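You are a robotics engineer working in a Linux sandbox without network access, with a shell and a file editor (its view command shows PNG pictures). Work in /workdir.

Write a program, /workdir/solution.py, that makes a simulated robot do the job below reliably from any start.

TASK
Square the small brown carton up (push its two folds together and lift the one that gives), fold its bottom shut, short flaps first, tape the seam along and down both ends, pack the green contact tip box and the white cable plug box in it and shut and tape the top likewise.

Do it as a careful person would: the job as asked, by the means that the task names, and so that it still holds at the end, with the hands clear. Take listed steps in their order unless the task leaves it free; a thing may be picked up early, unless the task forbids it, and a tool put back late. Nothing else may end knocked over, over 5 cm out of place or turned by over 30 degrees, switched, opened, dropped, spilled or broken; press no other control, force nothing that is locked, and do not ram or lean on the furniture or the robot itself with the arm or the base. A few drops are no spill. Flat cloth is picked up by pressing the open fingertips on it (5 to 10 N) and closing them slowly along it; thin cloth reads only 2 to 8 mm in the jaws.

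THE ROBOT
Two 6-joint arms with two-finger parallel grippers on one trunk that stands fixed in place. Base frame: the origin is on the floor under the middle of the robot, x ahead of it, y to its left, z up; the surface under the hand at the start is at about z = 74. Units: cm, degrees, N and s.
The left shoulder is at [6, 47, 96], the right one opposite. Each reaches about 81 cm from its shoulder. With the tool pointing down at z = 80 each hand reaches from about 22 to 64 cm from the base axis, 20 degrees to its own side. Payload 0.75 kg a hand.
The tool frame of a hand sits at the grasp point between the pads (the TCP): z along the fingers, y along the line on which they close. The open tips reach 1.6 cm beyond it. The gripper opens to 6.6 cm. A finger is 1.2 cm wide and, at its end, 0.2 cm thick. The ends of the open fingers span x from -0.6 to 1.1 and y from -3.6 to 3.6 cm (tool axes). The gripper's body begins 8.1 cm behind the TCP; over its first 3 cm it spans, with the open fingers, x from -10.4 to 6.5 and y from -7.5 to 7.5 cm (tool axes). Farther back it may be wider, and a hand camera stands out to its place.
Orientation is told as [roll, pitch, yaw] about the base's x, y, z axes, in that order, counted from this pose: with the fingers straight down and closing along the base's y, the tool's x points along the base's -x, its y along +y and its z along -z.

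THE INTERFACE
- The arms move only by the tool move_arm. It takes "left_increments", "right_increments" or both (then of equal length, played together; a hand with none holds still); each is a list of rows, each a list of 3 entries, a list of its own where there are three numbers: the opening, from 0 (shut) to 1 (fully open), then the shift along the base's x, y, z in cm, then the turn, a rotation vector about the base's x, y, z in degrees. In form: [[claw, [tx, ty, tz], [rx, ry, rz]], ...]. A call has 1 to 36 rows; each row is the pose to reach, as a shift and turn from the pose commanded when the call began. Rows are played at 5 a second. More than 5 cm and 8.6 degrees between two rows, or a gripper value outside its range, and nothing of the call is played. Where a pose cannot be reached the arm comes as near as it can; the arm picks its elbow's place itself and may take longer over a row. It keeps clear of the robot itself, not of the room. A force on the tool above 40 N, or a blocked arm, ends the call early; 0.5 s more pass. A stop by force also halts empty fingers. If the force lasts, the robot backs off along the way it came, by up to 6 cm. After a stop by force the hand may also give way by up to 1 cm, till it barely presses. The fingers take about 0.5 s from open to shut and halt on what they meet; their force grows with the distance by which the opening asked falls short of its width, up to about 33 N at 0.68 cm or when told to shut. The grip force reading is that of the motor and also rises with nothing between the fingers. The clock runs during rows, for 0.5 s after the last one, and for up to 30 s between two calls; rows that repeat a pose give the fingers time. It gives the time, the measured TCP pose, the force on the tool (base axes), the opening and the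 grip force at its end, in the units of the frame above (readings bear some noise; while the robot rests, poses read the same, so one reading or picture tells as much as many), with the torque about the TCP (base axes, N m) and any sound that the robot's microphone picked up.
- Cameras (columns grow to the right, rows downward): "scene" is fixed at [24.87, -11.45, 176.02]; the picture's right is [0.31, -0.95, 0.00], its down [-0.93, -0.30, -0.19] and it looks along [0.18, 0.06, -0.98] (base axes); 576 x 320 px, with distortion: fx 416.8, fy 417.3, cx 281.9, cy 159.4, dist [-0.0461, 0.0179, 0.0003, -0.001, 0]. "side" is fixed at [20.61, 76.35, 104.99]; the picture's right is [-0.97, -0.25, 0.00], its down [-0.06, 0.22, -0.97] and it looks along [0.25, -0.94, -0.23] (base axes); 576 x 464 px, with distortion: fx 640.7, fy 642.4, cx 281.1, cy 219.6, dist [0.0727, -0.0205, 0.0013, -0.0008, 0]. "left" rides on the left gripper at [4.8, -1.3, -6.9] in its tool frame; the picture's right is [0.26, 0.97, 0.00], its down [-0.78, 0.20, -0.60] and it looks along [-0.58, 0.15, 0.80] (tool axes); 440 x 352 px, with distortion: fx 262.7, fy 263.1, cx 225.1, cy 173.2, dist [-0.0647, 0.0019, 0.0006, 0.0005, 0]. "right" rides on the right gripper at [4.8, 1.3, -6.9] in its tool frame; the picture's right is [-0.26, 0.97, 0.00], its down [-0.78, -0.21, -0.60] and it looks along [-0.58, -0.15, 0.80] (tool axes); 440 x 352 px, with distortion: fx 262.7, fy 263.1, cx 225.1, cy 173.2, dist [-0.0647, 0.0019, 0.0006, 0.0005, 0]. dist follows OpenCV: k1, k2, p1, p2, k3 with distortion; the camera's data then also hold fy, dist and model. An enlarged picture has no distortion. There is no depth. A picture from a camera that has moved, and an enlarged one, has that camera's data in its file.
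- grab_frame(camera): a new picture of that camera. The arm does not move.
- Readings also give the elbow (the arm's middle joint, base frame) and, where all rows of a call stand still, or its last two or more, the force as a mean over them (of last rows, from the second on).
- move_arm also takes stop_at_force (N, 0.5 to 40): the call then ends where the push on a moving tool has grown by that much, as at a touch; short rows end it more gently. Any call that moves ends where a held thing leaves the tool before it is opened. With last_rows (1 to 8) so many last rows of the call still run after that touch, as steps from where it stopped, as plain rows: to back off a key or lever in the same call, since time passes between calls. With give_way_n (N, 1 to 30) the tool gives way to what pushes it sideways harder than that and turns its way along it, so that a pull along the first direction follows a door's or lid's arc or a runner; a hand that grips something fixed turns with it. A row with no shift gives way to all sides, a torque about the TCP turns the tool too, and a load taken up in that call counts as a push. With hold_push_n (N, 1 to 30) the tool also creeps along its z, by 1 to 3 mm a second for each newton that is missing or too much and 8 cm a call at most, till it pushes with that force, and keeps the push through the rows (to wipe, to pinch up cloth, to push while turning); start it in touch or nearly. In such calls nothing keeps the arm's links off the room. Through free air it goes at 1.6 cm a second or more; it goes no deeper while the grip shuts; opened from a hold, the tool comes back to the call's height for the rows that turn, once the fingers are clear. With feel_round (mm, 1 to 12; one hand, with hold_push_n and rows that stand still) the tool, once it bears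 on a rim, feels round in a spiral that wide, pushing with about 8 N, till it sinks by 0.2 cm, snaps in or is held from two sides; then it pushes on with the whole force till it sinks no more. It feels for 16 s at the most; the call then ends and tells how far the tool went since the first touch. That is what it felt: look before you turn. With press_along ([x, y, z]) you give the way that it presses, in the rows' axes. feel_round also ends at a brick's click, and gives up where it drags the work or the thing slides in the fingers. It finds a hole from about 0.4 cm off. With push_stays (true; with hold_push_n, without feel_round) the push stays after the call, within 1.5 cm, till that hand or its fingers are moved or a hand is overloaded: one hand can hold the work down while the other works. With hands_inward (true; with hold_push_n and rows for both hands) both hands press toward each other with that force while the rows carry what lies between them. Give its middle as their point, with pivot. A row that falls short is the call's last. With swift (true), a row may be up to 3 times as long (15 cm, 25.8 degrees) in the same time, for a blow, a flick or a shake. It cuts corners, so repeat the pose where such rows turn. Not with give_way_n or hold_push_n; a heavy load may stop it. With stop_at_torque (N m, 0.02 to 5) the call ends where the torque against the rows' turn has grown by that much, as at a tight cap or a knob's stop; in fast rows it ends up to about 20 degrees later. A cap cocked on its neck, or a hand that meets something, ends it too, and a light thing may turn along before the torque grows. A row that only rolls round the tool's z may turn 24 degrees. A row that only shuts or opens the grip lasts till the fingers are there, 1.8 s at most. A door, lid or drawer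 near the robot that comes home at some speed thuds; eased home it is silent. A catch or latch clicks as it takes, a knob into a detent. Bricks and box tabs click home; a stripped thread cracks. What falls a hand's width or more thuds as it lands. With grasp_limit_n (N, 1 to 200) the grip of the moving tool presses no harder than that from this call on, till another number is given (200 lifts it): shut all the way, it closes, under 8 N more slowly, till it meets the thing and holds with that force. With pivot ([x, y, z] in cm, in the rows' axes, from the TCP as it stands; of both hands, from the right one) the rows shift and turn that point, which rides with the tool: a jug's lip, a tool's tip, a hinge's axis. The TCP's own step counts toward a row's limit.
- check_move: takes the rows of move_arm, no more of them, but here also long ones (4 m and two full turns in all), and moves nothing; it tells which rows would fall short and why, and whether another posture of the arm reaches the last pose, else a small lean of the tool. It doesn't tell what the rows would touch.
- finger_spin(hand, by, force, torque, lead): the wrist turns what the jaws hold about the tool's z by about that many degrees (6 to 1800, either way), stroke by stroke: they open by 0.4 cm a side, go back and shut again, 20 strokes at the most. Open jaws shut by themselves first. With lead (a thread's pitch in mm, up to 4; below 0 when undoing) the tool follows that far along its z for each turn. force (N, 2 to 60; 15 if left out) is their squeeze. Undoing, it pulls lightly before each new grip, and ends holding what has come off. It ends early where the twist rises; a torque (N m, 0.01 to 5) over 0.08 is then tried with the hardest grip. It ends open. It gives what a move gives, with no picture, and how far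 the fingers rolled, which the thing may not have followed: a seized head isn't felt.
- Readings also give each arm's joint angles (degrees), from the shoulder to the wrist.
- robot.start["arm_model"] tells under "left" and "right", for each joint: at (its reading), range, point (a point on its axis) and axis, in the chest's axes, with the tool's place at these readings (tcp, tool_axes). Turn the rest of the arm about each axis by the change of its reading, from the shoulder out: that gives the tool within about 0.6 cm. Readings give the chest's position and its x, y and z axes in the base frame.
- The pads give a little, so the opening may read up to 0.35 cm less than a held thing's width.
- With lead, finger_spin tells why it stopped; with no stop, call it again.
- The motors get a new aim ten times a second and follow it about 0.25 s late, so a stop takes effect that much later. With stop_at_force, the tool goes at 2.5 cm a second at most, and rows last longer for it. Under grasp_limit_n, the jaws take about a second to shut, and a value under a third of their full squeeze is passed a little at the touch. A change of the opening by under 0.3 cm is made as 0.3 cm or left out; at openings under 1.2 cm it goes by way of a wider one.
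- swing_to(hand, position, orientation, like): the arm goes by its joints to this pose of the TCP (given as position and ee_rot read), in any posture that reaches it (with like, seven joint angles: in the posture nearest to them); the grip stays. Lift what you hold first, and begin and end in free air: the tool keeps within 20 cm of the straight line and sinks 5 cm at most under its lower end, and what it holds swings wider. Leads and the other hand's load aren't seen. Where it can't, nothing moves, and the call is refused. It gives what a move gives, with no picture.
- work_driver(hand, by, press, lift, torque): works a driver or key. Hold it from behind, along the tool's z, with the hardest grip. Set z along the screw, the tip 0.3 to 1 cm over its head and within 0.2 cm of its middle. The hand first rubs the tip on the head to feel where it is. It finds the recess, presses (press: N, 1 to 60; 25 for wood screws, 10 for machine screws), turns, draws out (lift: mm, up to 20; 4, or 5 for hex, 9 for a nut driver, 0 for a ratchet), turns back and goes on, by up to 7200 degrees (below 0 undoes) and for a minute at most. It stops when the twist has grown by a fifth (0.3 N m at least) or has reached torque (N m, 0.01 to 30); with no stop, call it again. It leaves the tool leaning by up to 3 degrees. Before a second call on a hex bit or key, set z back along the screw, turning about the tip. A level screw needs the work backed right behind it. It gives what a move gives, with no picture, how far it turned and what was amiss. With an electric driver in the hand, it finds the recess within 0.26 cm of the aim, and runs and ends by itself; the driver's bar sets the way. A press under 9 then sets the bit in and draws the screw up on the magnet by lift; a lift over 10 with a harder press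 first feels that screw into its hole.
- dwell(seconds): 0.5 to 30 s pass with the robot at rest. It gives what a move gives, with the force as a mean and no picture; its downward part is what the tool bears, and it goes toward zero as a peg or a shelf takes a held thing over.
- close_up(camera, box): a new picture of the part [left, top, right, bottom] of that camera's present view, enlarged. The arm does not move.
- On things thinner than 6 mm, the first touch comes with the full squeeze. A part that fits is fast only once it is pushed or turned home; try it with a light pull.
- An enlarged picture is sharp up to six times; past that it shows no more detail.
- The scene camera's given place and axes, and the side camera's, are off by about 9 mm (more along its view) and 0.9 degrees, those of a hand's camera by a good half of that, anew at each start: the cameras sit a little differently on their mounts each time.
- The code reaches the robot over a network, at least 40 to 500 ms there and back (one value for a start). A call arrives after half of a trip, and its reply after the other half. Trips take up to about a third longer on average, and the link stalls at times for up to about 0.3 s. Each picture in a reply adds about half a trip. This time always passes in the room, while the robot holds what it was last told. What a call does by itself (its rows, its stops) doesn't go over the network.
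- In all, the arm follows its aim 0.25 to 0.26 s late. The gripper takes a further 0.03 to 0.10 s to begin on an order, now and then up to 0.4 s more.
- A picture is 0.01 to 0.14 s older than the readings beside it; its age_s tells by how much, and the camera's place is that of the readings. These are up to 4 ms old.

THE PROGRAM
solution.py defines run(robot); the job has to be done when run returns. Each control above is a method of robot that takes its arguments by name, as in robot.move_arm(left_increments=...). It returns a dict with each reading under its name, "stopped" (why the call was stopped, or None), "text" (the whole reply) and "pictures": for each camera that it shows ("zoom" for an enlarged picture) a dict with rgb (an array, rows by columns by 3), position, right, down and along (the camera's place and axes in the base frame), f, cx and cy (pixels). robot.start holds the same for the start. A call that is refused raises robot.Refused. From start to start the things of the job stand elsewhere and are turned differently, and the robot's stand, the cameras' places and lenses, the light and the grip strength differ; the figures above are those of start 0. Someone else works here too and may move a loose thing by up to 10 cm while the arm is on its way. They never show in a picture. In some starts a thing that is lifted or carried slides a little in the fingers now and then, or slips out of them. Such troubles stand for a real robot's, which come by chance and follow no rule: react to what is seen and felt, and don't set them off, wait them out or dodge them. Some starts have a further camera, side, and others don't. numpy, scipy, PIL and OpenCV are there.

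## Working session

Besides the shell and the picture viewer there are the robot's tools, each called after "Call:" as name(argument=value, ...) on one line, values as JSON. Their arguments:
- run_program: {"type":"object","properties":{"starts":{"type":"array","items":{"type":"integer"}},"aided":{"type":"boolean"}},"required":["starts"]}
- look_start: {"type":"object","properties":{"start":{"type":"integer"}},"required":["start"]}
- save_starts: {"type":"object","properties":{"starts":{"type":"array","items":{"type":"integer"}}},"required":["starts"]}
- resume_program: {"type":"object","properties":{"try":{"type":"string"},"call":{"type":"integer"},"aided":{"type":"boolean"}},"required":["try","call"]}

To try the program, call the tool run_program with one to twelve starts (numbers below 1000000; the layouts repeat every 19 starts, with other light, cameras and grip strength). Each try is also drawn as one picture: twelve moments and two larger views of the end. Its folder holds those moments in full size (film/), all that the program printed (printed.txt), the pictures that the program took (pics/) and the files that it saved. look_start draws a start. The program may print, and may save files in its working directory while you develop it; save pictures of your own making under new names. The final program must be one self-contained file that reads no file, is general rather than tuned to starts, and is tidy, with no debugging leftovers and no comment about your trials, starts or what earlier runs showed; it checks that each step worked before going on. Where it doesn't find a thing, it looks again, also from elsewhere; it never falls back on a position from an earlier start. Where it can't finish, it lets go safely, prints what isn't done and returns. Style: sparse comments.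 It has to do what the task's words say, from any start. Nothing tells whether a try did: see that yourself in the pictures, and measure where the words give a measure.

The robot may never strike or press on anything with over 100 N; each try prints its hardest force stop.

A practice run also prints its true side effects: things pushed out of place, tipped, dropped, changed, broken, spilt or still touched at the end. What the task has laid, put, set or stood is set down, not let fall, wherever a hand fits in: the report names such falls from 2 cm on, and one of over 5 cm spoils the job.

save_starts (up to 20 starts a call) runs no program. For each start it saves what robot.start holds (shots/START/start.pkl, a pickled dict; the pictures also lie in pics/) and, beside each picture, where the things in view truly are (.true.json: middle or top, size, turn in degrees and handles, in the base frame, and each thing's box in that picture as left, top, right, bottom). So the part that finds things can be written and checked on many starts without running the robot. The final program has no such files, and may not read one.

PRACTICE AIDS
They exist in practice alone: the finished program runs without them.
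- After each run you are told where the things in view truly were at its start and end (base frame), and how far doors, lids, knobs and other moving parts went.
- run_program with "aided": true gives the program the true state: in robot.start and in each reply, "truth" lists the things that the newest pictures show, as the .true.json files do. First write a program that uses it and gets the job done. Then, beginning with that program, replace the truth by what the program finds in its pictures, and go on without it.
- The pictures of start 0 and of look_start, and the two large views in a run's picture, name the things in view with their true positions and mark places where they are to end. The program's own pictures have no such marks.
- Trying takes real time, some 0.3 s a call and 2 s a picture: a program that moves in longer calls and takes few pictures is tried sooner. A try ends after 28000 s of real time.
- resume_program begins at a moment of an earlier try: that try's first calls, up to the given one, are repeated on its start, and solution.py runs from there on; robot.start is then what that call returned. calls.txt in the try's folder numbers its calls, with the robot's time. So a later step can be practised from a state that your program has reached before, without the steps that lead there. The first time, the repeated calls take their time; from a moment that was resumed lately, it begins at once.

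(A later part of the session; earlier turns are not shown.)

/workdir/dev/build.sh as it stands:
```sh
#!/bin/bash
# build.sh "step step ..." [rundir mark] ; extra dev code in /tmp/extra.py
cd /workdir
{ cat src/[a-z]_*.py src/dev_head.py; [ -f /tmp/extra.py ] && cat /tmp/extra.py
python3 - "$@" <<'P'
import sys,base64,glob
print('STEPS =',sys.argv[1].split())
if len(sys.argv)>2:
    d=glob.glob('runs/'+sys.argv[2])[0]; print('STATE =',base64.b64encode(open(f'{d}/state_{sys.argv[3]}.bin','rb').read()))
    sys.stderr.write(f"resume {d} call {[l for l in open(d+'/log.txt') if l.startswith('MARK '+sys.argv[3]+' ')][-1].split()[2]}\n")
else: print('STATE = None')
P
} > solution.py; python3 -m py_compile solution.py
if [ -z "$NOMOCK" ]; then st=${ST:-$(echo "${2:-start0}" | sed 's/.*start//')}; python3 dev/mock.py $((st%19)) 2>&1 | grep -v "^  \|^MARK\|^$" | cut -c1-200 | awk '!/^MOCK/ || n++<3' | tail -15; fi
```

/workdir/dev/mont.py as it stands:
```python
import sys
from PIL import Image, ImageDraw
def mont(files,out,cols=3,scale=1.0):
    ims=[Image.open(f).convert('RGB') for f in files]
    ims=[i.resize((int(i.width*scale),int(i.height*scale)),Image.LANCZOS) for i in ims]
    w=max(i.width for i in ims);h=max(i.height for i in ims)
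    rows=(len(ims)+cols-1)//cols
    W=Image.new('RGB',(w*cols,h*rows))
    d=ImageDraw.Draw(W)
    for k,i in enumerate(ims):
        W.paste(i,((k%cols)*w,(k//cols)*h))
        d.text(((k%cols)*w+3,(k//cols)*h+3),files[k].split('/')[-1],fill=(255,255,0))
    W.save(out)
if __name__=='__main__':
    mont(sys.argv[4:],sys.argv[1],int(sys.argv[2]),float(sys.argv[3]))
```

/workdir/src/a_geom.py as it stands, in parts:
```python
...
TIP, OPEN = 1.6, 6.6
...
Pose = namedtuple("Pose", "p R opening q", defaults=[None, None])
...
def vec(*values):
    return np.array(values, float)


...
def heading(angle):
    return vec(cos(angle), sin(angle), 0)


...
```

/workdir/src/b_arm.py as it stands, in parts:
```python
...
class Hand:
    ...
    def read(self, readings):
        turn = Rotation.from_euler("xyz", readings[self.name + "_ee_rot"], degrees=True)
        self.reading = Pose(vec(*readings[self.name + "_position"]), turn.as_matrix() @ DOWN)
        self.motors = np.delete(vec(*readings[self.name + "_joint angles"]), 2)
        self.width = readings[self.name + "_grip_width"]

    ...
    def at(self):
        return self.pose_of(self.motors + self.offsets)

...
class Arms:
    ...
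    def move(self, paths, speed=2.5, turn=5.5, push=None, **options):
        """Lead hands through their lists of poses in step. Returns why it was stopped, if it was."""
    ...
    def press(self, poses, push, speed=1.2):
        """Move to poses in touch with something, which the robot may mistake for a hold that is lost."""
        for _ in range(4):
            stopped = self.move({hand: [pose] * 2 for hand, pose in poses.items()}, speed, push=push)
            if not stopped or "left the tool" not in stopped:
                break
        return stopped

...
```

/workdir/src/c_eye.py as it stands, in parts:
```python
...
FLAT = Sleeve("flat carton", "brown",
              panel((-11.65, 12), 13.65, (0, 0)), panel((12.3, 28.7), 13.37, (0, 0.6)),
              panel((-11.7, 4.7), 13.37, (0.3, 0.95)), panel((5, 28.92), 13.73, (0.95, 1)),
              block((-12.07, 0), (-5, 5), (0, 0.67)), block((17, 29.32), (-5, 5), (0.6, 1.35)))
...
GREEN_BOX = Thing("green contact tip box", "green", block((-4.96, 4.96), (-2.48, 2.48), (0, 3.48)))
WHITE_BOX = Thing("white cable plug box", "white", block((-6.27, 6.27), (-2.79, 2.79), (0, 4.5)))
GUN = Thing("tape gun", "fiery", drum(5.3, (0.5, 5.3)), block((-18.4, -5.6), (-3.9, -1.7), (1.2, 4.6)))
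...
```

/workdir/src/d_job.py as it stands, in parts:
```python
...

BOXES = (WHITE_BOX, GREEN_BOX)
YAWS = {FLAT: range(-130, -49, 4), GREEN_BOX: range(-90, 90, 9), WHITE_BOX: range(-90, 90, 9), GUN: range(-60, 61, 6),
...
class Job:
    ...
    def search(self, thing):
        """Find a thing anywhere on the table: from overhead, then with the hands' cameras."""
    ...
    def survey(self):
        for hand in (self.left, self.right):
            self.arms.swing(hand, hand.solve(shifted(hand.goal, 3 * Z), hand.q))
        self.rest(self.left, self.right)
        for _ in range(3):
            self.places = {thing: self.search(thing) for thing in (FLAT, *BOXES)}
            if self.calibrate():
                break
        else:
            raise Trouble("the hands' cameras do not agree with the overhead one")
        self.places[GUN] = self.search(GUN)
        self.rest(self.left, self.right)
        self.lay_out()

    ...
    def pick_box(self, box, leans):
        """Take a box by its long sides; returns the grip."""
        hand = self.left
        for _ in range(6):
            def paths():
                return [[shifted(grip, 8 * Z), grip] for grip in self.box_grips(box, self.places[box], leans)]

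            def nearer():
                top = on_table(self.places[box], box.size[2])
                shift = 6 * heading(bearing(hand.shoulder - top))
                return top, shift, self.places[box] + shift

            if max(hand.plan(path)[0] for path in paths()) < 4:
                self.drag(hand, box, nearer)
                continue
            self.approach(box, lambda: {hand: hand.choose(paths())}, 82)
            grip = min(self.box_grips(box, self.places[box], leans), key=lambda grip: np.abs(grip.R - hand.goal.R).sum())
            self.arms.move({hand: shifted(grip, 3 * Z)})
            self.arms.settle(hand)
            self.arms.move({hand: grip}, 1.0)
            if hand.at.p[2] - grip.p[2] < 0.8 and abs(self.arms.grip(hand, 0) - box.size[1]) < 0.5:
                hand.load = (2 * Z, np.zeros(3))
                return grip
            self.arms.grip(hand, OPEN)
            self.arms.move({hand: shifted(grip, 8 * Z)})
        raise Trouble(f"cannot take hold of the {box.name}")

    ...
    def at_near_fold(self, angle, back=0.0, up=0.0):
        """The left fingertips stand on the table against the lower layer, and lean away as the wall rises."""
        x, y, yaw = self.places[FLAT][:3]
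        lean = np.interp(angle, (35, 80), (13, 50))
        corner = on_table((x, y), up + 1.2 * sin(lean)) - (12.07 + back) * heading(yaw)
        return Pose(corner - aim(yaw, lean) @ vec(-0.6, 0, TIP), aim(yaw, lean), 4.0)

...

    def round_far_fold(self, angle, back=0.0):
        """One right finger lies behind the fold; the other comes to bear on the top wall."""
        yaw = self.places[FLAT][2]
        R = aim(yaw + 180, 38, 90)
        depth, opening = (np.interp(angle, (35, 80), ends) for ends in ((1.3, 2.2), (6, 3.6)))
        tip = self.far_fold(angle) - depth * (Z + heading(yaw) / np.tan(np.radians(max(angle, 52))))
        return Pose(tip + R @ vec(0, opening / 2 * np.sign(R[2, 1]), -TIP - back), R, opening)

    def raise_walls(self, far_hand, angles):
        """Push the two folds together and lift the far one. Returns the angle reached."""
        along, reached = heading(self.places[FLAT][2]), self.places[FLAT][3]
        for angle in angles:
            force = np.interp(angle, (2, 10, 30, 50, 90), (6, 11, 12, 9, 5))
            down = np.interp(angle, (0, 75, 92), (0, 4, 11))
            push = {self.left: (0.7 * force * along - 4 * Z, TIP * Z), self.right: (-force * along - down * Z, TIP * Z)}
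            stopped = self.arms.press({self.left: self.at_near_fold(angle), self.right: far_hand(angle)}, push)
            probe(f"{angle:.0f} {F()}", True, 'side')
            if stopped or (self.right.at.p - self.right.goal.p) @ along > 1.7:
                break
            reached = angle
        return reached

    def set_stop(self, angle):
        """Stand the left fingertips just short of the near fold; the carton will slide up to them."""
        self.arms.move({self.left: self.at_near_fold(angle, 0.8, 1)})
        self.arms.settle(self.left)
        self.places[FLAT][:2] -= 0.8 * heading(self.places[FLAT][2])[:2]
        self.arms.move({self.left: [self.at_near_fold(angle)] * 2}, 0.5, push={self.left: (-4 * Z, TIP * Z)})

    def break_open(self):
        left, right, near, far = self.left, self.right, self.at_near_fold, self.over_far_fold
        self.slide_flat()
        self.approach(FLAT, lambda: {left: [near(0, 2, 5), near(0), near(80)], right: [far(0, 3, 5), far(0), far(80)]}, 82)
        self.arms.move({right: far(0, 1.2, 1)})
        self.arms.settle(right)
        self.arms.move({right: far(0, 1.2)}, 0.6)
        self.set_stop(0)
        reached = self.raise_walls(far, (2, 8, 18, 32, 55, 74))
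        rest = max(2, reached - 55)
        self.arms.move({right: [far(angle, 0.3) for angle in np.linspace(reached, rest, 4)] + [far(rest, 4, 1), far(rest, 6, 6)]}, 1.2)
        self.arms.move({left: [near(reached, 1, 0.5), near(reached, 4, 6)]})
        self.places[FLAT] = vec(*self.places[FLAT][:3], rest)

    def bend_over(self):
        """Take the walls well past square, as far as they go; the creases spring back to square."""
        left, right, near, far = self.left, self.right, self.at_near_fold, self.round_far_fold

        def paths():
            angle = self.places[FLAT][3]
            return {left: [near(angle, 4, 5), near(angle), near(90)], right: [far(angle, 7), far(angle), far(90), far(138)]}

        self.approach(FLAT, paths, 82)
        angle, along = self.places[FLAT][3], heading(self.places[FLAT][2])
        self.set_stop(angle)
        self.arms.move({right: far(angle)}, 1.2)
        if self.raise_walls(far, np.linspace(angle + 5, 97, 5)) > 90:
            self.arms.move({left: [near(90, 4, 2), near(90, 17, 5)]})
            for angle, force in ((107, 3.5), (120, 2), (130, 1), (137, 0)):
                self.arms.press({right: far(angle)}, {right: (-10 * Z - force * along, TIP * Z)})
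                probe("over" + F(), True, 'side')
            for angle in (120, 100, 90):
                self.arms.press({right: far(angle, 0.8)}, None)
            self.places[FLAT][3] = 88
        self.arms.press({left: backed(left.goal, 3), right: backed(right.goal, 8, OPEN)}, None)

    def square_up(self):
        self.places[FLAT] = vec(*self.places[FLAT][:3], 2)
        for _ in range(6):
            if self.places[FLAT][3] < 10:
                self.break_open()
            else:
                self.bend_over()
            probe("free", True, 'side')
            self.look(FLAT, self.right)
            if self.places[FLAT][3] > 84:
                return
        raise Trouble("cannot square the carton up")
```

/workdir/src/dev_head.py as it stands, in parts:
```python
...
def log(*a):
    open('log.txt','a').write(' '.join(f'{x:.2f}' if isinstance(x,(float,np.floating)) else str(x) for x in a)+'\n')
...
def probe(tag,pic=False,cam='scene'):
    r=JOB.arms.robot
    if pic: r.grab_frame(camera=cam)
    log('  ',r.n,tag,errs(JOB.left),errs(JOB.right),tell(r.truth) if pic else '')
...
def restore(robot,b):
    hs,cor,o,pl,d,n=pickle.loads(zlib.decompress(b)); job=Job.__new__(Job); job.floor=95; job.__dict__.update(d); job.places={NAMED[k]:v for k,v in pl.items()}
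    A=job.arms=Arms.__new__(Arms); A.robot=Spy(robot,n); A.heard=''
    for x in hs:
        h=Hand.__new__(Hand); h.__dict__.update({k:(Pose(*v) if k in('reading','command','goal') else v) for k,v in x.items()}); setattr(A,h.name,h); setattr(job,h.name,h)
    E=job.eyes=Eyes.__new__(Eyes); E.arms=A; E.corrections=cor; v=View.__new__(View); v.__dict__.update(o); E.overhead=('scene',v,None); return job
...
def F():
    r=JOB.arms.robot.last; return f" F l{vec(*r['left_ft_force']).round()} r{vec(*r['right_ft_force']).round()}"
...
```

```bash
cd /workdir && python3 - <<'E'
s=open('src/d_job.py').read()
a=s.index('    def raise_walls'); b=s.index('    def set_stop')
s=s[:a]+'''    def squeeze(self, angle, far_pose):
        """Push the two folds together. Returns how far the right hand got beyond its goal."""
        along = heading(self.places[FLAT][2])
        force = np.interp(angle, (30, 50, 90), (12, 9, 5))
        down = np.interp(angle, (0, 75, 92), (0, 4, 11))
        push = {self.left: (0.7 * force * along - 4 * Z, TIP * Z), self.right: (-force * along - down * Z, TIP * Z)}
        stopped = self.arms.press({self.left: self.at_near_fold(angle), self.right: far_pose}, push)
        probe(f"{angle:.0f} {F()}", True, 'side')
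        return -np.inf if stopped else (far_pose.p - self.right.at.p) @ along

    def raise_walls(self, far_hand, angles):
        """Lift the far fold while squeezing. Returns the angle reached."""
        reached = self.places[FLAT][3]
        for angle in angles:
            if not -1.7 < self.squeeze(angle, far_hand(angle)) < 1.3:
                break
            reached = angle
        return reached

'''+s[b:]
a=s.index("        reached = self.raise_walls(far, (2, 8"); b=s.index("        self.arms.move({left: [near(reached")
s=s[:a]+'''        slack = 0
        for _ in range(3):
            beyond = self.squeeze(2, far(2, -slack))
            if beyond < 0.3:
                break
            slack += beyond
        reached = self.raise_walls(lambda angle: far(angle, -slack), (8, 18, 32, 55, 74))
        rest = max(2, reached - 55)
        self.arms.move({right: [far(angle, 0.3 - slack) for angle in np.linspace(reached, rest, 4)] + [far(rest, 4, 1), far(rest, 6, 6)]}, 1.2)
'''+s[b:]
s=s.replace("        for _ in range(6):\n            if self.places[FLAT][3] < 10:","        for _ in range(TRIES):\n            if self.places[FLAT][3] < 10:")
s=s.replace('BOXES = (WHITE_BOX, GREEN_BOX)','TRIES = 2\nBOXES = (WHITE_BOX, GREEN_BOX)')
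open('src/d_job.py','w').write(s)
E
dev/build.sh "square_up" 044_start0 slide_flat
```

```text
FAILED cannot square the carton up
== 0 rows 186resume runs/044_start0 call 76
```

Call:
resume_program(try="044_start0", call=76, aided=true)

```text
start 0: the program ran to its end; ended at 219 s after 65 calls; force stops 0; side effects: none; picture: runs/053_start0/film.png
truly, at the start (base frame, cm): small brown carton middle [46.1, -7.1, 74.2], turned -90.0 degrees; green contact tip box middle [40.8, 17.8, 75.7], turned 77.0 degrees; small brown carton inside top [41.7, -7.1, 82.8], turned -90.0 degrees; white cable plug box middle [56.5, 21.0, 76.2], turned -20.0 degrees; small brown carton left bottom flap middle [37.1, -3.7, 74.9], turned to 0.0 degrees (shut 90.0, open 0.0); small brown carton left wall middle [46.1, -3.6, 74.9], turned to 2.0 degrees (shut 90.0, open 0.0); small brown carton front bottom flap middle [36.8, -7.2, 74.2], turned to 0.0 degrees (shut 90.0, open 0.0); small brown carton back bottom flap middle [36.9, -24.2, 75.2], turned to 0.0 degrees (shut 90.0, open 0.0); small brown carton left top flap middle [55.1, -3.5, 74.9], turned to 0.0 degrees (shut 90.0, open 0.0); folded orange t-shirt middle [51.0, 46.6, 76.9], turned -89.0 degrees; folded orange t-shirt middle [51.6, 45.8, 74.9], turned -91.0 degrees; small brown carton back wall middle [46.3, -24.1, 75.2], turned to 178.0 degrees (shut 90.0, open 0.0); small brown carton front top flap middle [55.5, -7.1, 74.2], turned to 0.0 degrees (shut 90.0, open 0.0)
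truly, at the end (base frame, cm): small brown carton middle [42.0, -3.9, 74.2], turned -90.0 degrees; green contact tip box middle [35.4, 23.9, 75.7], turned 77.0 degrees; small brown carton inside top [37.5, -3.9, 82.8], turned -90.0 degrees; white cable plug box middle [53.0, 21.6, 76.2], turned -14.0 degrees; red tape gun middle [46.1, -54.4, 76.9], turned 8.0 degrees; folded orange t-shirt middle [51.0, 46.6, 76.9], turned -89.0 degrees
truly, parts that move: small brown carton left bottom flap turns from 90 (shut) to 0 (open) degrees: 0 at the start, 0 to 0 on the way, 0 at the end; small brown carton left wall turns from 90 (shut) to 0 (open) degrees: 2 at the start, 2 to 74.4 on the way, 12.2 at the end; small brown carton front bottom flap turns from 90 (shut) to 0 (open) degrees: 0 at the start, 0 to 0.2 on the way, 0.2 at the end; small brown carton back bottom flap turns from 90 (shut) to 0 (open) degrees: 0 at the start, 0 to 0 on the way, 0 at the end; small brown carton left top flap turns from 90 (shut) to 0 (open) degrees: 0 at the start, 0 to 0 on the way, 0 at the end; small brown carton back wall turns from 90 (shut) to 0 (open) degrees: 178 at the start, 105.6 to 178 on the way, 167.8 at the end; small brown carton front top flap turns from 90 (shut) to 0 (open) degrees: 0 at the start, 0 to 0.3 on the way, 0.3 at the end; small brown carton back top flap turns from 90 (shut) to 0 (open) degrees: 0 at the start, 0 to 0 on the way, 0 at the end
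```

```bash
cd /workdir && cut -c1-190 runs/053_start0/log.txt; cat dev/last.sh; ls runs/053_start0/pics | tail -22 | tr '\n' ' '
```

```text
  see 79 flat  [ 42.15  -5.8  -89.45   2.28] [ 0.05 -0.3  -0.45]
   85 2  F l[-4. 13.  9.] r[ -5. -11.   1.] l[ 0.13 -0.37  0.07] r[0.23 0.75 0.06] W2.0 c:[42.2, -4.6, 74.2] y-89.0 t0
   87 2  F l[-4. 16. 11.] r[ -5. -17.   2.] l[ 0.26 -0.33  0.11] r[0.36 0.08 0.1 ] W2.0 c:[42.3, -4.5, 74.3] y-89.0 t0
   89 8  F l[-4. 15. 10.] r[ -0. -13.  -5.] l[ 0.24 -0.3   0.02] r[ 0.35  0.05 -0.08] W2.0 c:[42.2, -4.5, 74.7] y-89.0 t2
   91 18  F l[-5. 13. 10.] r[  0. -12.  -4.] l[ 0.37 -0.27  0.06] r[ 0.18  0.11 -0.14] W17.5 c:[42.1, -4.5, 74.2] y-89.0 t0
   93 32  F l[-4. 16. 11.] r[ -2. -12.  -0.] l[ 0.34 -0.25  0.06] r[0.36 0.03 0.05] W31.8 c:[42.2, -4.6, 74.2] y-89.0 t0
   95 55  F l[ 7. -1.  4.] r[ -4. -12.   6.] l[ 0.32 -0.1   0.18] r[0.34 0.04 0.07] W54.9 c:[42.2, -4.4, 74.4] y-89.0 t1
   97 74  F l[ 2.  6. 15.] r[ -3. -10.   9.] l[0.38 0.16 0.23] r[0.31 0.19 0.17] W74.4 c:[42.2, -4.2, 74.5] y-89.0 t2
   100 free l[-0.14  0.27 -0.55] r[ 0.12  0.05 -0.12] W16.9 c:[42.0, -4.2, 74.2] y-90.0 t0
  see 101 flat  None near [ 42.14  -5.   -89.45  19.  ] 
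  see 102 flat  [ 42.06  -4.39 -90.14  17.34] [ 0.06 -0.19 -0.14]
  see 105 flat  [ 42.02  -4.45 -90.18  17.46] [ 0.02 -0.25 -0.18]
   112 22  F l[-4.  5.  2.] r[-1. -0. -4.] l[-0.44 -0.94  0.11] r[-0.56  0.92 -0.23] W12.2 c:[42.0, -3.8, 74.2] y-90.0 t0
   114 41  F l[ 5. -5. -1.] r[-0.  0. -4.] l[-0.61 -0.85  0.06] r[-0.46  0.98 -0.45] W12.2 c:[42.0, -3.9, 74.2] y-90.0 t0
   116 60  F l[ 4. -3. -1.] r[ 1.  0. -4.] l[-0.52 -0.6   0.17] r[-0.58  0.82 -0.65] W12.2 c:[42.0, -3.9, 74.2] y-90.0 t0
   118 78  F l[-3.  5.  9.] r[-5. -2.  1.] l[-0.32 -0.24  0.28] r[-0.54  0.38 -1.17] W12.2 c:[42.0, -3.9, 74.2] y-90.0 t0
   120 97  F l[-3.  4. 11.] r[-5. -4.  0.] l[-0.27 -0.18  0.25] r[-0.89 -0.11 -2.86] W12.2 c:[42.0, -3.9, 74.2] y-90.0 t0
   123 over F l[ 4. -2. -3.] r[-6. -4.  0.] l[-0.17 -0.12  0.29] r[-0.86 -0.25 -2.96] W12.2 c:[42.0, -3.9, 74.2] y-90.0 t0
   125 over F l[ 3. -1. -4.] r[-5. -4.  1.] l[-0.21 -0.11  0.32] r[-0.79 -0.42 -3.2 ] W12.2 c:[42.0, -3.9, 74.2] y-90.0 t0
   127 over F l[ 4. -2. -4.] r[-5. -4.  1.] l[-0.21 -0.11  0.32] r[-0.89 -0.57 -3.27] W12.2 c:[42.0, -3.9, 74.2] y-90.0 t0
   129 over F l[ 3. -1. -4.] r[-4. -4.  3.] l[-0.15 -0.05  0.39] r[-0.94 -0.74 -3.45] W12.2 c:[42.0, -3.9, 74.2] y-90.0 t0
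   134 free l[-0.19  0.08  0.18] r[ 0.13 -0.22 -0.2 ] W12.2 c:[42.0, -3.9, 74.2] y-90.0 t0
  see 135 flat  None near [ 42.03  -3.65 -90.18  88.  ] 
  see 136 flat  None near [ 42.03  -3.65 -90.18  88.  ] 
  see 139 flat  None near [ 41.67 -18.33 -90.    88.  ] 
  see 140 flat  None near [ 41.67 -18.33 -90.    88.  ] 
  see 141 flat  [ 42.04  -4.15 -90.38  13.53] [ 0.04 -0.25 -0.38]
FAILED cannot square the carton up
#!/bin/bash
# usage: last.sh cols scale [run]
cd /workdir; d=${3:-$(ls -d runs/*/ | sort -V | tail -1)}; echo $d; date +%T; cat $d/log.txt | sed -E "s/^(MARK [^ ]+ [0-9]+).*/\1/" | cut -c1-${W:-230} | tail -${N:-70}; tail -8 $d/printed.txt
f=$(ls $d/pics/*.png | grep -v /000_ | tail -${P:-12}); [ -n "$f" ] && python3 dev/mont.py m1.png ${1:-3} ${2:-0.8} $f
150_side.json 150_side.png 152_side.json 152_side.png 154_side.json 154_side.png 156_side.json 156_side.png 162_side.json 162_side.png 163_right.json 163_right.png 164_zoom.json 164_zoom.png 166_scene.json 166_scene.png 167_zoom.json 167_zoom.png 168_zoom.json 168_zoom.png 169_zoom.json 169_zoom.png 
```

```bash
cd /workdir && ls runs/053_start0/pics/*.png | xargs -n1 basename | tr '\n' ' '; python3 dev/mont.py m1.png 2 1.0 $(ls runs/053_start0/pics/*_side.png | sed -n '8,11p')
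```

```text
098_zoom.png 100_left.png 101_right.png 108_side.png 110_side.png 112_side.png 114_side.png 116_side.png 119_side.png 121_side.png 125_side.png 126_right.png 127_zoom.png 129_left.png 130_right.png 138_side.png 140_side.png 142_side.png 144_side.png 146_side.png 150_side.png 152_side.png 154_side.png 156_side.png 162_side.png 163_right.png 164_zoom.png 166_scene.png 167_zoom.png 168_zoom.png 169_zoom.png 
```

View /workdir/m1.png

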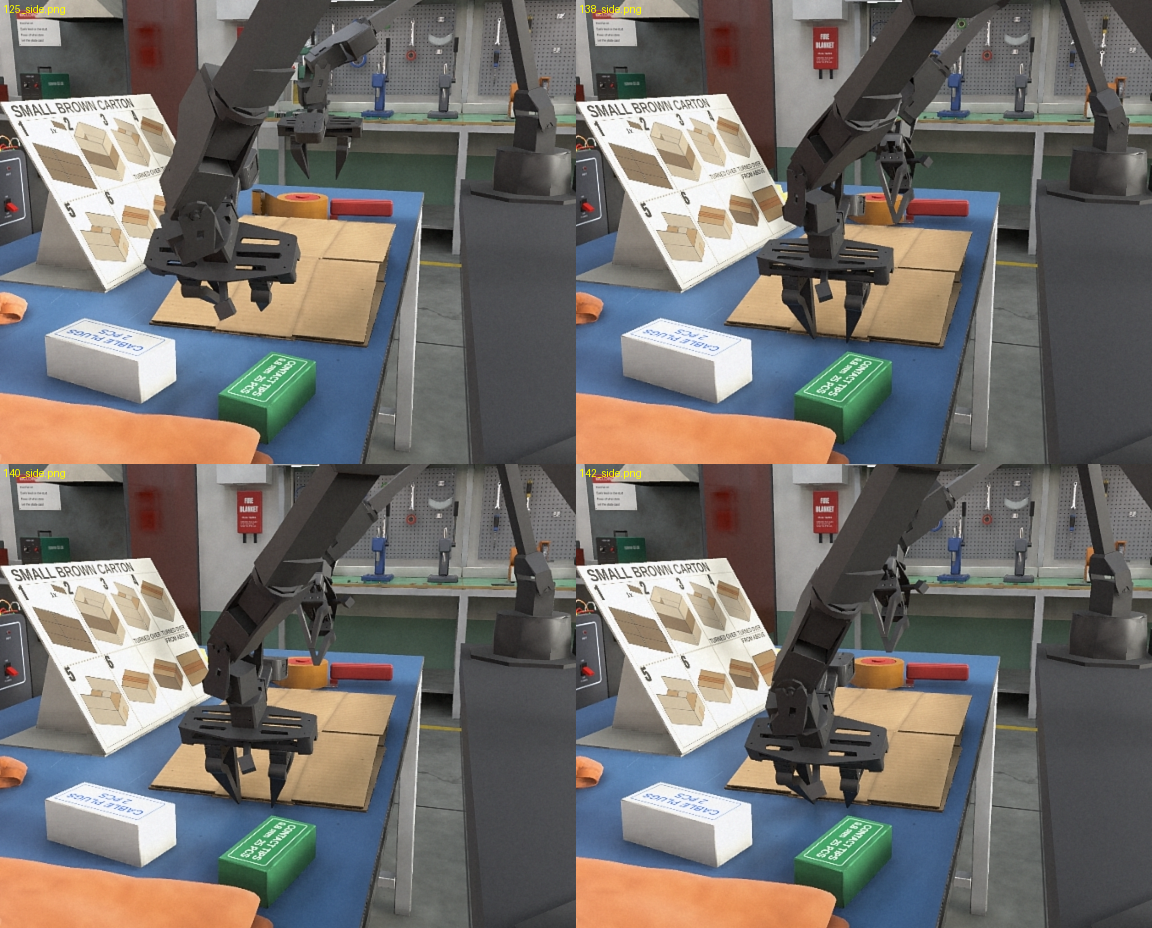

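```bash
cd /workdir && python3 - <<'E'
s=open('src/d_job.py').read()
s=s.replace('''    def round_far_fold(self, angle, back=0.0):''','''    def round_far_fold(self, angle, back=0.0, up=0.0):''')
s=s.replace('''        return Pose(tip + R @ vec(0, opening / 2 * np.sign(R[2, 1]), -TIP - back), R, opening)''','''        return Pose(tip + back * heading(yaw) + up * Z + R @ vec(0, opening / 2 * np.sign(R[2, 1]), -TIP), R, opening)''')
s=s.replace("right: [far(angle, 7), far(angle), far(90), far(138)]}","right: [far(angle, 4, 5), far(angle), far(90), far(138)]}")
s=s.replace("        self.arms.move({right: far(angle)}, 1.2)\n","        self.arms.move({right: [far(angle, 3), far(angle)]}, 1.2)\n")
s=s.replace("self.arms.press({right: far(angle, 0.8)}, None)","self.arms.press({right: far(angle, 0.5, 0.6)}, None)")
open('src/d_job.py','w').write(s)
E
dev/build.sh "break_open look(FLAT,right) bend_over probe('free',1,'side') look(FLAT,right)" 044_start0 slide_flat
```

```text
FAILED Traceback (most recent call last):
IndexError: index 3 is out of bounds for axis 0 with size 3
== 0 rows 81resume runs/044_start0 call 76
```

Call:
resume_program(try="044_start0", call=76, aided=true)

```text
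start 0: the program ran to its end; ended at 161 s after 11 calls; force stops 0; side effects: sp carton is still touched; sp carton back is still touched; picture: runs/054_start0/film.png
truly, at the start (base frame, cm): small brown carton middle [46.1, -7.1, 74.2], turned -90.0 degrees; green contact tip box middle [40.8, 17.8, 75.7], turned 77.0 degrees; small brown carton inside top [41.7, -7.1, 82.8], turned -90.0 degrees; white cable plug box middle [56.5, 21.0, 76.2], turned -20.0 degrees; small brown carton left bottom flap middle [37.1, -3.7, 74.9], turned to 0.0 degrees (shut 90.0, open 0.0); small brown carton left wall middle [46.1, -3.6, 74.9], turned to 2.0 degrees (shut 90.0, open 0.0); small brown carton front bottom flap middle [36.8, -7.2, 74.2], turned to 0.0 degrees (shut 90.0, open 0.0); small brown carton back bottom flap middle [36.9, -24.2, 75.2], turned to 0.0 degrees (shut 90.0, open 0.0); small brown carton left top flap middle [55.1, -3.5, 74.9], turned to 0.0 degrees (shut 90.0, open 0.0); folded orange t-shirt middle [51.0, 46.6, 76.9], turned -89.0 degrees; folded orange t-shirt middle [51.6, 45.8, 74.9], turned -91.0 degrees; small brown carton back wall middle [46.3, -24.1, 75.2], turned to 178.0 degrees (shut 90.0, open 0.0); small brown carton front top flap middle [55.5, -7.1, 74.2], turned to 0.0 degrees (shut 90.0, open 0.0)
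truly, at the end (base frame, cm): small brown carton middle [42.3, -4.5, 74.2], turned -89.0 degrees; green contact tip box middle [35.4, 23.9, 75.7], turned 77.0 degrees; small brown carton inside top [37.8, -4.5, 82.9], turned -89.0 degrees; white cable plug box middle [53.0, 21.6, 76.2], turned -14.0 degrees; small brown carton right wall middle [42.5, -25.0, 74.6], turned to 2.0 degrees (shut 90.0, open 0.0); small brown carton left wall middle [42.2, -1.0, 74.9], turned to 2.0 degrees (shut 90.0, open 0.0); small brown carton back wall middle [42.5, -21.5, 75.3], turned to 178.0 degrees (shut 90.0, open 0.0); small brown carton right top flap middle [51.5, -24.9, 74.6], turned to -0.0 degrees (shut 90.0, open 0.0); small brown carton left bottom flap middle [33.2, -1.1, 74.9], turned to 0.0 degrees (shut 90.0, open 0.0); small brown carton right bottom flap middle [33.5, -25.1, 74.6], turned to -0.0 degrees (shut 90.0, open 0.0); small brown carton left top flap middle [51.2, -0.8, 74.9], turned to 0.0 degrees (shut 90.0, open 0.0); small brown carton back top flap middle [51.9, -21.3, 75.2], turned to 0.0 degrees (shut 90.0, open 0.0); small brown carton back bottom flap middle [33.1, -21.6, 75.3], turned to 0.0 degrees (shut 90.0, open 0.0); small brown carton front bottom flap middle [32.9, -4.6, 74.3], turned to 0.1 degrees (shut 90.0, open 0.0); small brown carton front top flap middle [51.6, -4.4, 74.2], turned to 0.2 degrees (shut 90.0, open 0.0); red tape gun middle [46.1, -54.4, 76.9], turned 8.0 degrees
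truly, parts that move: small brown carton left bottom flap turns from 90 (shut) to 0 (open) degrees: 0 at the start, 0 to 0 on the way, 0 at the end; small brown carton left wall turns from 90 (shut) to 0 (open) degrees: 2 at the start, 2 to 2 on the way, 2 at the end; small brown carton front bottom flap turns from 90 (shut) to 0 (open) degrees: 0 at the start, 0 to 0.1 on the way, 0.1 at the end; small brown carton back bottom flap turns from 90 (shut) to 0 (open) degrees: 0 at the start, 0 to 0 on the way, 0 at the end; small brown carton left top flap turns from 90 (shut) to 0 (open) degrees: 0 at the start, 0 to 0 on the way, 0 at the end; small brown carton back wall turns from 90 (shut) to 0 (open) degrees: 178 at the start, 178 to 178 on the way, 178 at the end; small brown carton front top flap turns from 90 (shut) to 0 (open) degrees: 0 at the start, 0 to 0.2 on the way, 0.2 at the end; small brown carton back top flap turns from 90 (shut) to 0 (open) degrees: 0 at the start, 0 to 0 on the way, 0 at the end
```

```bash
cd /workdir && cat > dev/l.sh <<'E'
#!/bin/bash
# l.sh [n lines] [run]
cd /workdir; d=$(ls -d runs/${2}*/ | sort -V | tail -1); echo $d; cut -c1-${W:-190} $d/log.txt | tail -${1:-40}; tail -5 $d/printed.txt
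E
chmod +x dev/l.sh; dev/l.sh 26
```

```text
runs/054_start0/
  see 79 flat  [ 42.18  -5.74 -89.49] [ 0.08 -0.24 -0.49]
   85 2  F l[-5. 13.  9.] r[ -5. -11.   1.] l[ 0.19 -0.33  0.1 ] r[0.18 0.83 0.07] W2.0 c:[42.0, -4.5, 74.2] y-89.0 t0
   87 2  F l[-4. 15. 10.] r[ -6. -16.   2.] l[ 0.22 -0.29  0.09] r[0.32 0.08 0.12] W2.0 c:[42.3, -4.5, 74.2] y-89.0 t0
FAILED bals(),{n:getattr(JOB,n) for n in dir(JOB)})
                            ~~~~^^^^^^^^^^^^^^^^^^^^^^^^^^^^^^^^^^^^^^^^^^^^^^^^^^^^^^^^^^^^^^^^^^^^^^^^^^
  File "<string>", line 1, in <module>
  File "solution.py", line 977, in break_open
    reached = self.raise_walls(lambda angle: far(angle, -slack), (8, 18, 32, 55, 74))
  File "solution.py", line 949, in raise_walls
    reached = self.places[FLAT][3]
              ~~~~~~~~~~~~~~~~~^^^
IndexError: index 3 is out of bounds for axis 0 with size 3
```

```bash
cd /workdir && python3 - <<'E'
s=open('src/d_job.py').read()
s=s.replace("        self.places[FLAT] = vec(*self.places[FLAT][:3], 2)\n        for _ in range(TRIES)","        for _ in range(TRIES)")
s=s.replace("        self.places[GUN] = self.search(GUN)\n","        self.places[FLAT] = vec(*self.places[FLAT], 2)\n        self.places[GUN] = self.search(GUN)\n")
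open('src/d_job.py','w').write(s)
s=open('src/dev_head.py').read()
s=s.replace("    A=job.arms=Arms.__new__","    if FLAT in job.places and len(job.places[FLAT])==3: job.places[FLAT]=vec(*job.places[FLAT],2)\n    A=job.arms=Arms.__new__")
open('src/dev_head.py','w').write(s)
E
dev/build.sh "break_open look(FLAT,right) bend_over probe('free',1,'side') look(FLAT,right)" 044_start0 slide_flat
```

```text
== 0 rows 188resume runs/044_start0 call 76
```

Call:
resume_program(try="044_start0", call=76, aided=true)

```text
start 0: the program ran to its end; ended at 215 s after 59 calls; force stops 0; side effects: none; picture: runs/055_start0/film.png
truly, at the start (base frame, cm): small brown carton middle [46.1, -7.1, 74.2], turned -90.0 degrees; green contact tip box middle [40.8, 17.8, 75.7], turned 77.0 degrees; small brown carton inside top [41.7, -7.1, 82.8], turned -90.0 degrees; white cable plug box middle [56.5, 21.0, 76.2], turned -20.0 degrees; small brown carton left bottom flap middle [37.1, -3.7, 74.9], turned to 0.0 degrees (shut 90.0, open 0.0); small brown carton left wall middle [46.1, -3.6, 74.9], turned to 2.0 degrees (shut 90.0, open 0.0); small brown carton front bottom flap middle [36.8, -7.2, 74.2], turned to 0.0 degrees (shut 90.0, open 0.0); small brown carton back bottom flap middle [36.9, -24.2, 75.2], turned to 0.0 degrees (shut 90.0, open 0.0); small brown carton left top flap middle [55.1, -3.5, 74.9], turned to 0.0 degrees (shut 90.0, open 0.0); folded orange t-shirt middle [51.0, 46.6, 76.9], turned -89.0 degrees; folded orange t-shirt middle [51.6, 45.8, 74.9], turned -91.0 degrees; small brown carton back wall middle [46.3, -24.1, 75.2], turned to 178.0 degrees (shut 90.0, open 0.0); small brown carton front top flap middle [55.5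, -7.1, 74.2], turned to 0.0 degrees (shut 90.0, open 0.0)
truly, at the end (base frame, cm): small brown carton middle [42.2, -3.4, 74.2], turned -90.0 degrees; green contact tip box middle [35.4, 23.9, 75.7], turned 77.0 degrees; small brown carton inside top [37.8, -3.4, 82.8], turned -90.0 degrees; white cable plug box middle [53.0, 21.6, 76.2], turned -14.0 degrees; small brown carton right wall middle [42.3, -15.9, 82.9], turned to 88.1 degrees (shut 90.0, open 0.0); small brown carton back wall middle [42.2, -3.9, 91.5], turned to 91.9 degrees (shut 90.0, open 0.0); small brown carton right top flap middle [51.3, -15.8, 82.8], turned to -0.0 degrees (shut 90.0, open 0.0); folded orange t-shirt middle [51.6, 45.8, 74.9], turned -91.0 degrees; small brown carton right bottom flap middle [33.3, -15.9, 82.8], turned to -0.0 degrees (shut 90.0, open 0.0); folded orange t-shirt middle [51.0, 46.6, 76.9], turned -89.0 degrees; small brown carton back top flap middle [51.6, -3.9, 91.5], turned to 0.1 degrees (shut 90.0, open 0.0); small brown carton back bottom flap middle [32.9, -4.0, 91.5], turned to 0.1 degrees (shut 90.0, open 0.0); small brown carton left wall middle [42.1, 8.5, 82.9], turned to 88.1 degrees (shut 90.0, open 0.0); small brown carton left bottom flap middle [33.1, 8.4, 82.9], turned to 0.0 degrees (shut 90.0, open 0.0); small brown carton left top flap middle [51.1, 8.6, 82.9], turned to 0.0 degrees (shut 90.0, open 0.0); small brown carton front top flap middle [51.6, -3.3, 74.2], turned to 0.8 degrees (shut 90.0, open 0.0)
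truly, parts that move: small brown carton left bottom flap turns from 90 (shut) to 0 (open) degrees: 0 at the start, 0 to 0 on the way, 0 at the end; small brown carton left wall turns from 90 (shut) to 0 (open) degrees: 2 at the start, 2 to 135 on the way, 88.1 at the end; small brown carton front bottom flap turns from 90 (shut) to 0 (open) degrees: 0 at the start, 0 to 0.1 on the way, 0.1 at the end; small brown carton back bottom flap turns from 90 (shut) to 0 (open) degrees: 0 at the start, 0 to 0.1 on the way, 0.1 at the end; small brown carton left top flap turns from 90 (shut) to 0 (open) degrees: 0 at the start, 0 to 0 on the way, 0 at the end; small brown carton back wall turns from 90 (shut) to 0 (open) degrees: 178 at the start, 45 to 178 on the way, 91.9 at the end; small brown carton front top flap turns from 90 (shut) to 0 (open) degrees: 0 at the start, 0 to 0.8 on the way, 0.8 at the end; small brown carton back top flap turns from 90 (shut) to 0 (open) degrees: 0 at the start, 0 to 0.1 on the way, 0.1 at the end
```

```bash
cd /workdir && dev/l.sh 26
```

```text
runs/055_start0/
   87 2  F l[-4. 15. 11.] r[ -6. -16.   2.] l[ 0.25 -0.31  0.09] r[0.35 0.15 0.17] W2.0 c:[42.3, -4.5, 74.2] y-89.0 t0
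   89 8  F l[-3. 14. 10.] r[  0. -12.  -4.] l[ 0.25 -0.31  0.09] r[ 0.31  0.1  -0.12] W2.0 c:[42.2, -4.5, 74.6] y-89.0 t2
   91 18  F l[-4. 16. 11.] r[ -0. -13.  -2.] l[ 0.28 -0.31  0.04] r[ 0.17  0.1  -0.17] W16.9 c:[42.1, -4.5, 74.2] y-89.0 t0
   93 32  F l[-4. 16. 11.] r[ -1. -12.   1.] l[ 0.28 -0.31  0.04] r[0.28 0.1  0.14] W31.8 c:[42.2, -4.5, 74.2] y-89.0 t0
   95 55  F l[ 7. -1.  4.] r[ -4. -12.   6.] l[ 0.31 -0.15  0.2 ] r[ 0.35 -0.01  0.06] W54.3 c:[42.2, -4.4, 74.3] y-89.0 t1
   97 74  F l[ 2.  7. 14.] r[ -3. -10.  11.] l[0.38 0.15 0.2 ] r[0.35 0.07 0.26] W73.8 c:[42.2, -4.2, 74.5] y-89.0 t1
MARK break_open 99
  see 100 flat  None near [ 42.16  -4.94 -89.52  19.  ] 
  see 101 flat  [ 42.09  -4.37 -90.36  17.22] [ 0.09 -0.27 -0.36]
MARK lookFLATright 101
  see 104 flat  [ 42.08  -4.39 -90.48  17.08] [ 0.08 -0.29 -0.48]
   111 22  F l[-3.  5.  1.] r[-1. -1. -5.] l[-0.52 -1.03  0.11] r[-0.55  0.82 -0.23] W25.8 c:[41.7, -3.9, 74.2] y-90.0 t0
   113 41  F l[ 5. -5. -1.] r[ 1. -1. -5.] l[-0.45 -0.8   0.06] r[-0.45  0.92 -0.5 ] W42.4 c:[41.8, -3.8, 74.3] y-90.0 t1
   115 60  F l[ 3. -3.  2.] r[-1. -5. -3.] l[-0.44 -0.63  0.17] r[-0.32  0.23 -0.65] W57.1 c:[41.8, -3.6, 74.8] y-90.0 t1
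   117 78  F l[-2.  8. 14.] r[ -6. -12.   5.] l[-0.22 -0.06  0.18] r[ 0.19 -0.4  -0.86] W71.7 c:[42.0, -3.1, 74.7] y-90.0 t1
   119 97  F l[-1.  6. 12.] r[-2. -4. 19.] l[-0.23 -0.12  0.27] r[-0.03  0.47 -0.19] W99.0 c:[42.0, -3.1, 74.5] y-90.0 t2
   122 over F l[ 4. -1. -5.] r[-0.  1. 16.] l[-0.   -0.07  0.38] r[-0.13  0.64 -0.31] W108.1 c:[41.9, -3.1, 74.2] y-90.0 t0
  >> 123 stopped in row 4 (right hand): the held thing left the tool; the commanded pose is now the measured one
   125 over F l[ 1. -0.  0.] r[ 0. -0. -4.] l[-0.07 -0.06  0.35] r[-0.54 -0.32 -2.52] W133.9 c:[41.5, -6.5, 74.2] y-90.0 t0
   127 over F l[ 1. -0. -1.] r[-5. -8. 11.] l[-0.07 -0.06  0.35] r[-0.08 -0.27 -0.94] W135.0 c:[41.9, -4.7, 74.2] y-90.0 t0
   129 over F l[1. 0. 1.] r[ -7. -11.  21.] l[-0.04 -0.07  0.41] r[ 0.26 -0.2   0.44] W135.0 c:[42.3, -3.6, 74.2] y-89.0 t0
MARK bend_over 133
   134 free l[-0.07 -0.18 -0.29] r[0.33 0.15 0.84] W88.1 c:[42.2, -3.4, 74.2] y-90.0 t0
MARK probefree1side 134
  see 135 flat  [ 42.34  -3.61 -89.87  88.34] [ 0.14 -0.21  0.13]
MARK lookFLATright 135
```

```bash
cd /workdir && for r in 019 020 022 027; do echo "=== $r"; sed -n '/^def run/,$p;/^def body/,$p' runs/${r}_start0/solution.py | cut -c1-220 | head -60; done
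```

```text
=== 019
def run(robot):
    b=Bot(robot)
    c0=V(47.7,-5,82.85); M0=rot(Z,2); c1=V(41,-10,93)
    b.go(right=(b.pos('right')+V(-4,-6,8),))
    p,R,g=flapgrip(c0,M0,back=6)
    W=[flapgrip(c0,M0)]+[flapgrip(c0+(c1-c0)*V(t/90,t/90,min(1,t/30)),rot(Z,2-t*92/90)@rot(Y,t)) for t in range(10,91,10)]
    k=branches('right',[(p+V(0,-10,10),R),(p,R)]+W)[0][2]
    swing(b,'right',p+V(0,-10,10),R,k)
    b.go(right=(p,R,1)); b.show('pre','right'); b.grab('side'); tell(b)
    b.go(right=flapgrip(c0,M0,g=1),v=1.5); b.show('in','right')
    b.go(right=flapgrip(c0,M0,g=0),n=3); b.show('shut','right'); b.grab('side'); tell(b)
    for i in range(3):
        b.go(right=W[1+3*i:4+3*i]); b.show('rot','right'); b.grab('side'); tell(b)
    b.go(right=flapgrip(V(41,-10,87),rot(Z,-90)@rot(Y,90)),v=0.8); b.show('down','right'); b.grab('side'); tell(b)
    b.go(right=(None,None,0.6),n=3)
    b.go(right=(b.cmd['right'][0]+Z*7,)); b.grab('side'); tell(b)
    b.grab('scene'); tell(b)
    b.mark('up')
=== 020
def run(robot):
    b=Bot(robot)
    c0=V(47.7,-5,82.85); M0=rot(Z,2); c1=V(41,-4,92)
    b.go(right=(b.pos('right')+V(-4,-6,8),))
    p,R,g=flapgrip(c0,M0,back=6)
    W=[flapgrip(c0,M0)]+[flapgrip(c0+(c1-c0)*V(t/90,t/90,min(1,t/30)),rot(Z,2-t*2/90)@rot(Y,t)) for t in range(10,91,10)]
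    k=branches('right',[(p+V(0,-10,10),R),(p,R)]+W)[0][2]
    swing(b,'right',p+V(0,-10,10),R,k)
    b.go(right=[(p,R,1),flapgrip(c0,M0,g=1)],v=1.5)
    b.go(right=flapgrip(c0,M0,g=0),n=3)
    b.go(right=W[1:])
    b.go(right=flapgrip(V(41,-4,87.3),rot(Y,90)),v=0.8); b.show('down','right')
    b.go(right=(None,None,0.6),n=3)
    b.go(right=[(b.cmd['right'][0]+V(0,-3,6),),(V(42,-28,105),)])
    b.grab('scene'); tell(b); T=b.T
    for n in T:
        if 'W' in n or n[-1]=='B': print(n,T[n]['centre'],T[n].get('pivot'),T[n].get('axis'))
    b.mark('up')
    s={'left':-1,'right':1}
    c=V(*T['inside']['top']); a=hd(T['c']['yaw']); c[2]=92.6
    def tip(h,d,z,lean):
        R=aim(T['c']['yaw']+(180 if h=='right' else 0),lean); return (c+s[h]*a*(11.9-d)+Z*z-1.6*R[:,2],R,0)
    path=[(-6,12,40),(-3,5.5,40),(3.5,4.2,40),(4.7,0.5,40),(4.2,-2.5,35),(3.2,-4.5,33)]
    for h in HANDS:
        ps=[tip(h,*x) for x in path]; r=branches(h,ps); print([x[:3] for x in r]); swing(b,h,*ps[0][:2],r[0][2])
    for x in path[1:]:
        b.go(left=tip('left',*x),right=tip('right',*x),v=1.0); b.show(x); b.grab('scene'); tell(b)
    b.grab('side')
    b.go(left=tip('left',-3,6,40),right=tip('right',-3,6,40),v=1.5); b.grab('scene'); tell(b); b.grab('side')
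    b.mark('short')
=== 022
def run(robot):
    b=Bot(robot)
    b.go(left=(b.pos('left')+V(0,5,5),),right=(b.pos('right')+V(0,-2,10),))
    b.grab('scene'); tell(b); c,y=cstate(b); a=hd(y); u=hd(y+90); print(c,y)
    Hn=c+8.55*u
    def A(phi,g,back=0,dz=0):
        M=rot(a,phi); R=aim(y,75)
        return (Hn+M@(-9.3*a+Z*6-R[:,2]*back)+Z*dz,M@R,g)
    print(A(30,0)[0]-A(0,0)[0])
    def Bp(s,z):
        R=rot(u,10)@aim(y+90+180,0); return (c-3.5*u+s*a+Z*z-1.6*R[:,2],R,0)
    print(Bp(0,0)[1][:,2])
    ps=[A(0,1,7),A(0,1),A(20,0),A(45,0)]; r=branches('left',ps); print([x[:3] for x in r]); swing(b,'left',*ps[0][:2],r[0][2])
    ps=[Bp(0,12),Bp(-5.5,4),Bp(-5.5,-1),Bp(5.5,-1)]; r=branches('right',ps); print([x[:3] for x in r]); swing(b,'right',*ps[0][:2],r[0][2])
    b.go(left=[A(0,0.7,7),A(0,0.7)]); b.go(left=A(0,0),n=3); b.show('pinch','left'); b.grab('side'); tell(b)
    b.go(left=A(25,0,dz=-1),w=4); b.show('twist','left'); b.grab('side'); tell(b)
    b.mark('twist')
    b.go(right=[Bp(-5.5,5),Bp(-5.5,-1.7)],v=1.5); b.show('X'); b.grab('side'); tell(b)
    b.go(right=[Bp(-5.5,5),Bp(5.5,5)],v=1.5); b.grab('side'); tell(b)
    b.go(right=[Bp(5.5,-1.7)],v=1.5); b.show('Y'); b.grab('side'); tell(b)
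    b.go(left=A(40,0,dz=-1),w=4); b.show('twist','left'); b.grab('side'); tell(b)
    b.go(right=[Bp(5.5,12)],v=1.5); b.grab('scene'); tell(b)
    b.mark('ratchet')
=== 027
def run(robot):
    b=Bot(robot)
    c=V(39.6,-5.2,92.65); y=-95
    def A(c,y,side,phi,g,back=0,dz=0,lean=75):
        a=hd(y); u=hd(y+90); M=rot(a,phi*side); R=aim(y,lean)
        return (c+side*8.55*u+M@(-9.3*a+Z*6-R[:,2]*back)+Z*dz,M@R,g)
    b.go(right=(b.pos('right')+V(-3,-8,2),))
    b.go(left=[A(c,y,1,55,0,dz=-.5),A(c,y,1,78,0)],w=4); b.show('twist','left'); b.grab('scene'); tell(b)
    b.go(left=A(c,y,1,40,0),w=4); b.go(left=A(c,y,1,40,0.3),n=2); b.go(left=[A(c,y,1,40,0.3,7),(V(38,22,104),aim(-60,50),1)]); b.grab('scene'); tell(b)
    c,y=cstate(b); c[2]=87.6
    def Q(c,yaw,g,up=0): 
        R=aim(yaw,0); return (c+hd(yaw-90)*8.7+Z*(12.2+up),R,g)
    c1=V(42,-9,90.5); y1=-50
    W=[Q(c,y,0.6,6),Q(c,y,0.6)]; W2=[Q(c+Z*3,y,0)]+[Q(c+Z*3+(c1-c-Z*3)*t,y+(y1-y)*t,0) for t in np.linspace(.1,1,10)]
    sw(b,'right',W+W2)
    b.go(right=W); b.go(right=(None,None,0),n=3); b.go(right=W2)
    b.go(right=Q(V(42,-9,87.6),y1,0),v=0.8); b.go(right=(None,None,0.6),n=3)
    b.go(right=[(b.cmd['right'][0]+V(0,0,6),),(V(34,-32,106),)])
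    b.grab('scene'); tell(b); c,y=cstate(b); print(c,y)
    b.mark('yawed')
    ps=[A(c,y,-1,0,.7,7),A(c,y,-1,0,.7)]+[A(c,y,-1,t,0) for t in (20,40,60,78,60,40)]
    sw(b,'left',ps); b.go(left=ps[:2]); b.go(left=(None,None,0),n=3)
    b.go(left=ps[2:6],w=4); b.show('twist','left'); b.grab('scene'); tell(b)
    b.go(left=ps[6:],w=4); b.go(left=(None,None,0.3),n=2); b.go(left=A(c,y,-1,40,.3,7)); b.go(left=(b.cmd['left'][0]+V(0,5,6),))
    b.grab('scene'); tell(b); c,y=cstate(b); print(c,y)
    b.mark('creased')
    f=hd(y); l=hd(y+90)
    def Rh(t,up=0,r=6.5):
        R=aim(y+90,45); t=np.radians(t); return (c+5*f-l*(8.5-r*np.sin(t))+Z*(r*np.cos(t)+up+0.3)-1.6*R[:,2],R,0)
    def Lh(t,up=0,r=6.2,s=-3):
        R=aim(y,45); t=np.radians(t); T1=c+s*f+l*(8.5-r*np.sin(t))+Z*(r*np.cos(t)+up+0.3)
        return (T1-3.45*l-1.6*R[:,2],R,1)
    tr=[(0,6),(0,0),(30,0),(50,0),(70,0),(85,0),(90,-1),(90,-1),(90,-1)]
    tl=[(10,8),(10,2),(25,0),(30,0),(40,0),(55,0),(70,0,5.8),(85,0,5.3),(90,-2.5,5.1)]
    sw(b,'left',[Lh(*t) for t in tl]); sw(b,'right',[Rh(*t) for t in tr])
    for i in (0,3,6):
        b.go(left=[Lh(*t) for t in tl[i:i+3]],right=[Rh(*t) for t in tr[i:i+3]],v=1); b.show('fold'); b.grab('scene'); tell(b); b.grab('side')
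    b.go(right=[Rh(90,3),Rh(0,5)]); b.show('off'); b.grab('scene'); tell(b); b.grab('side')
    b.mark('shut')
```

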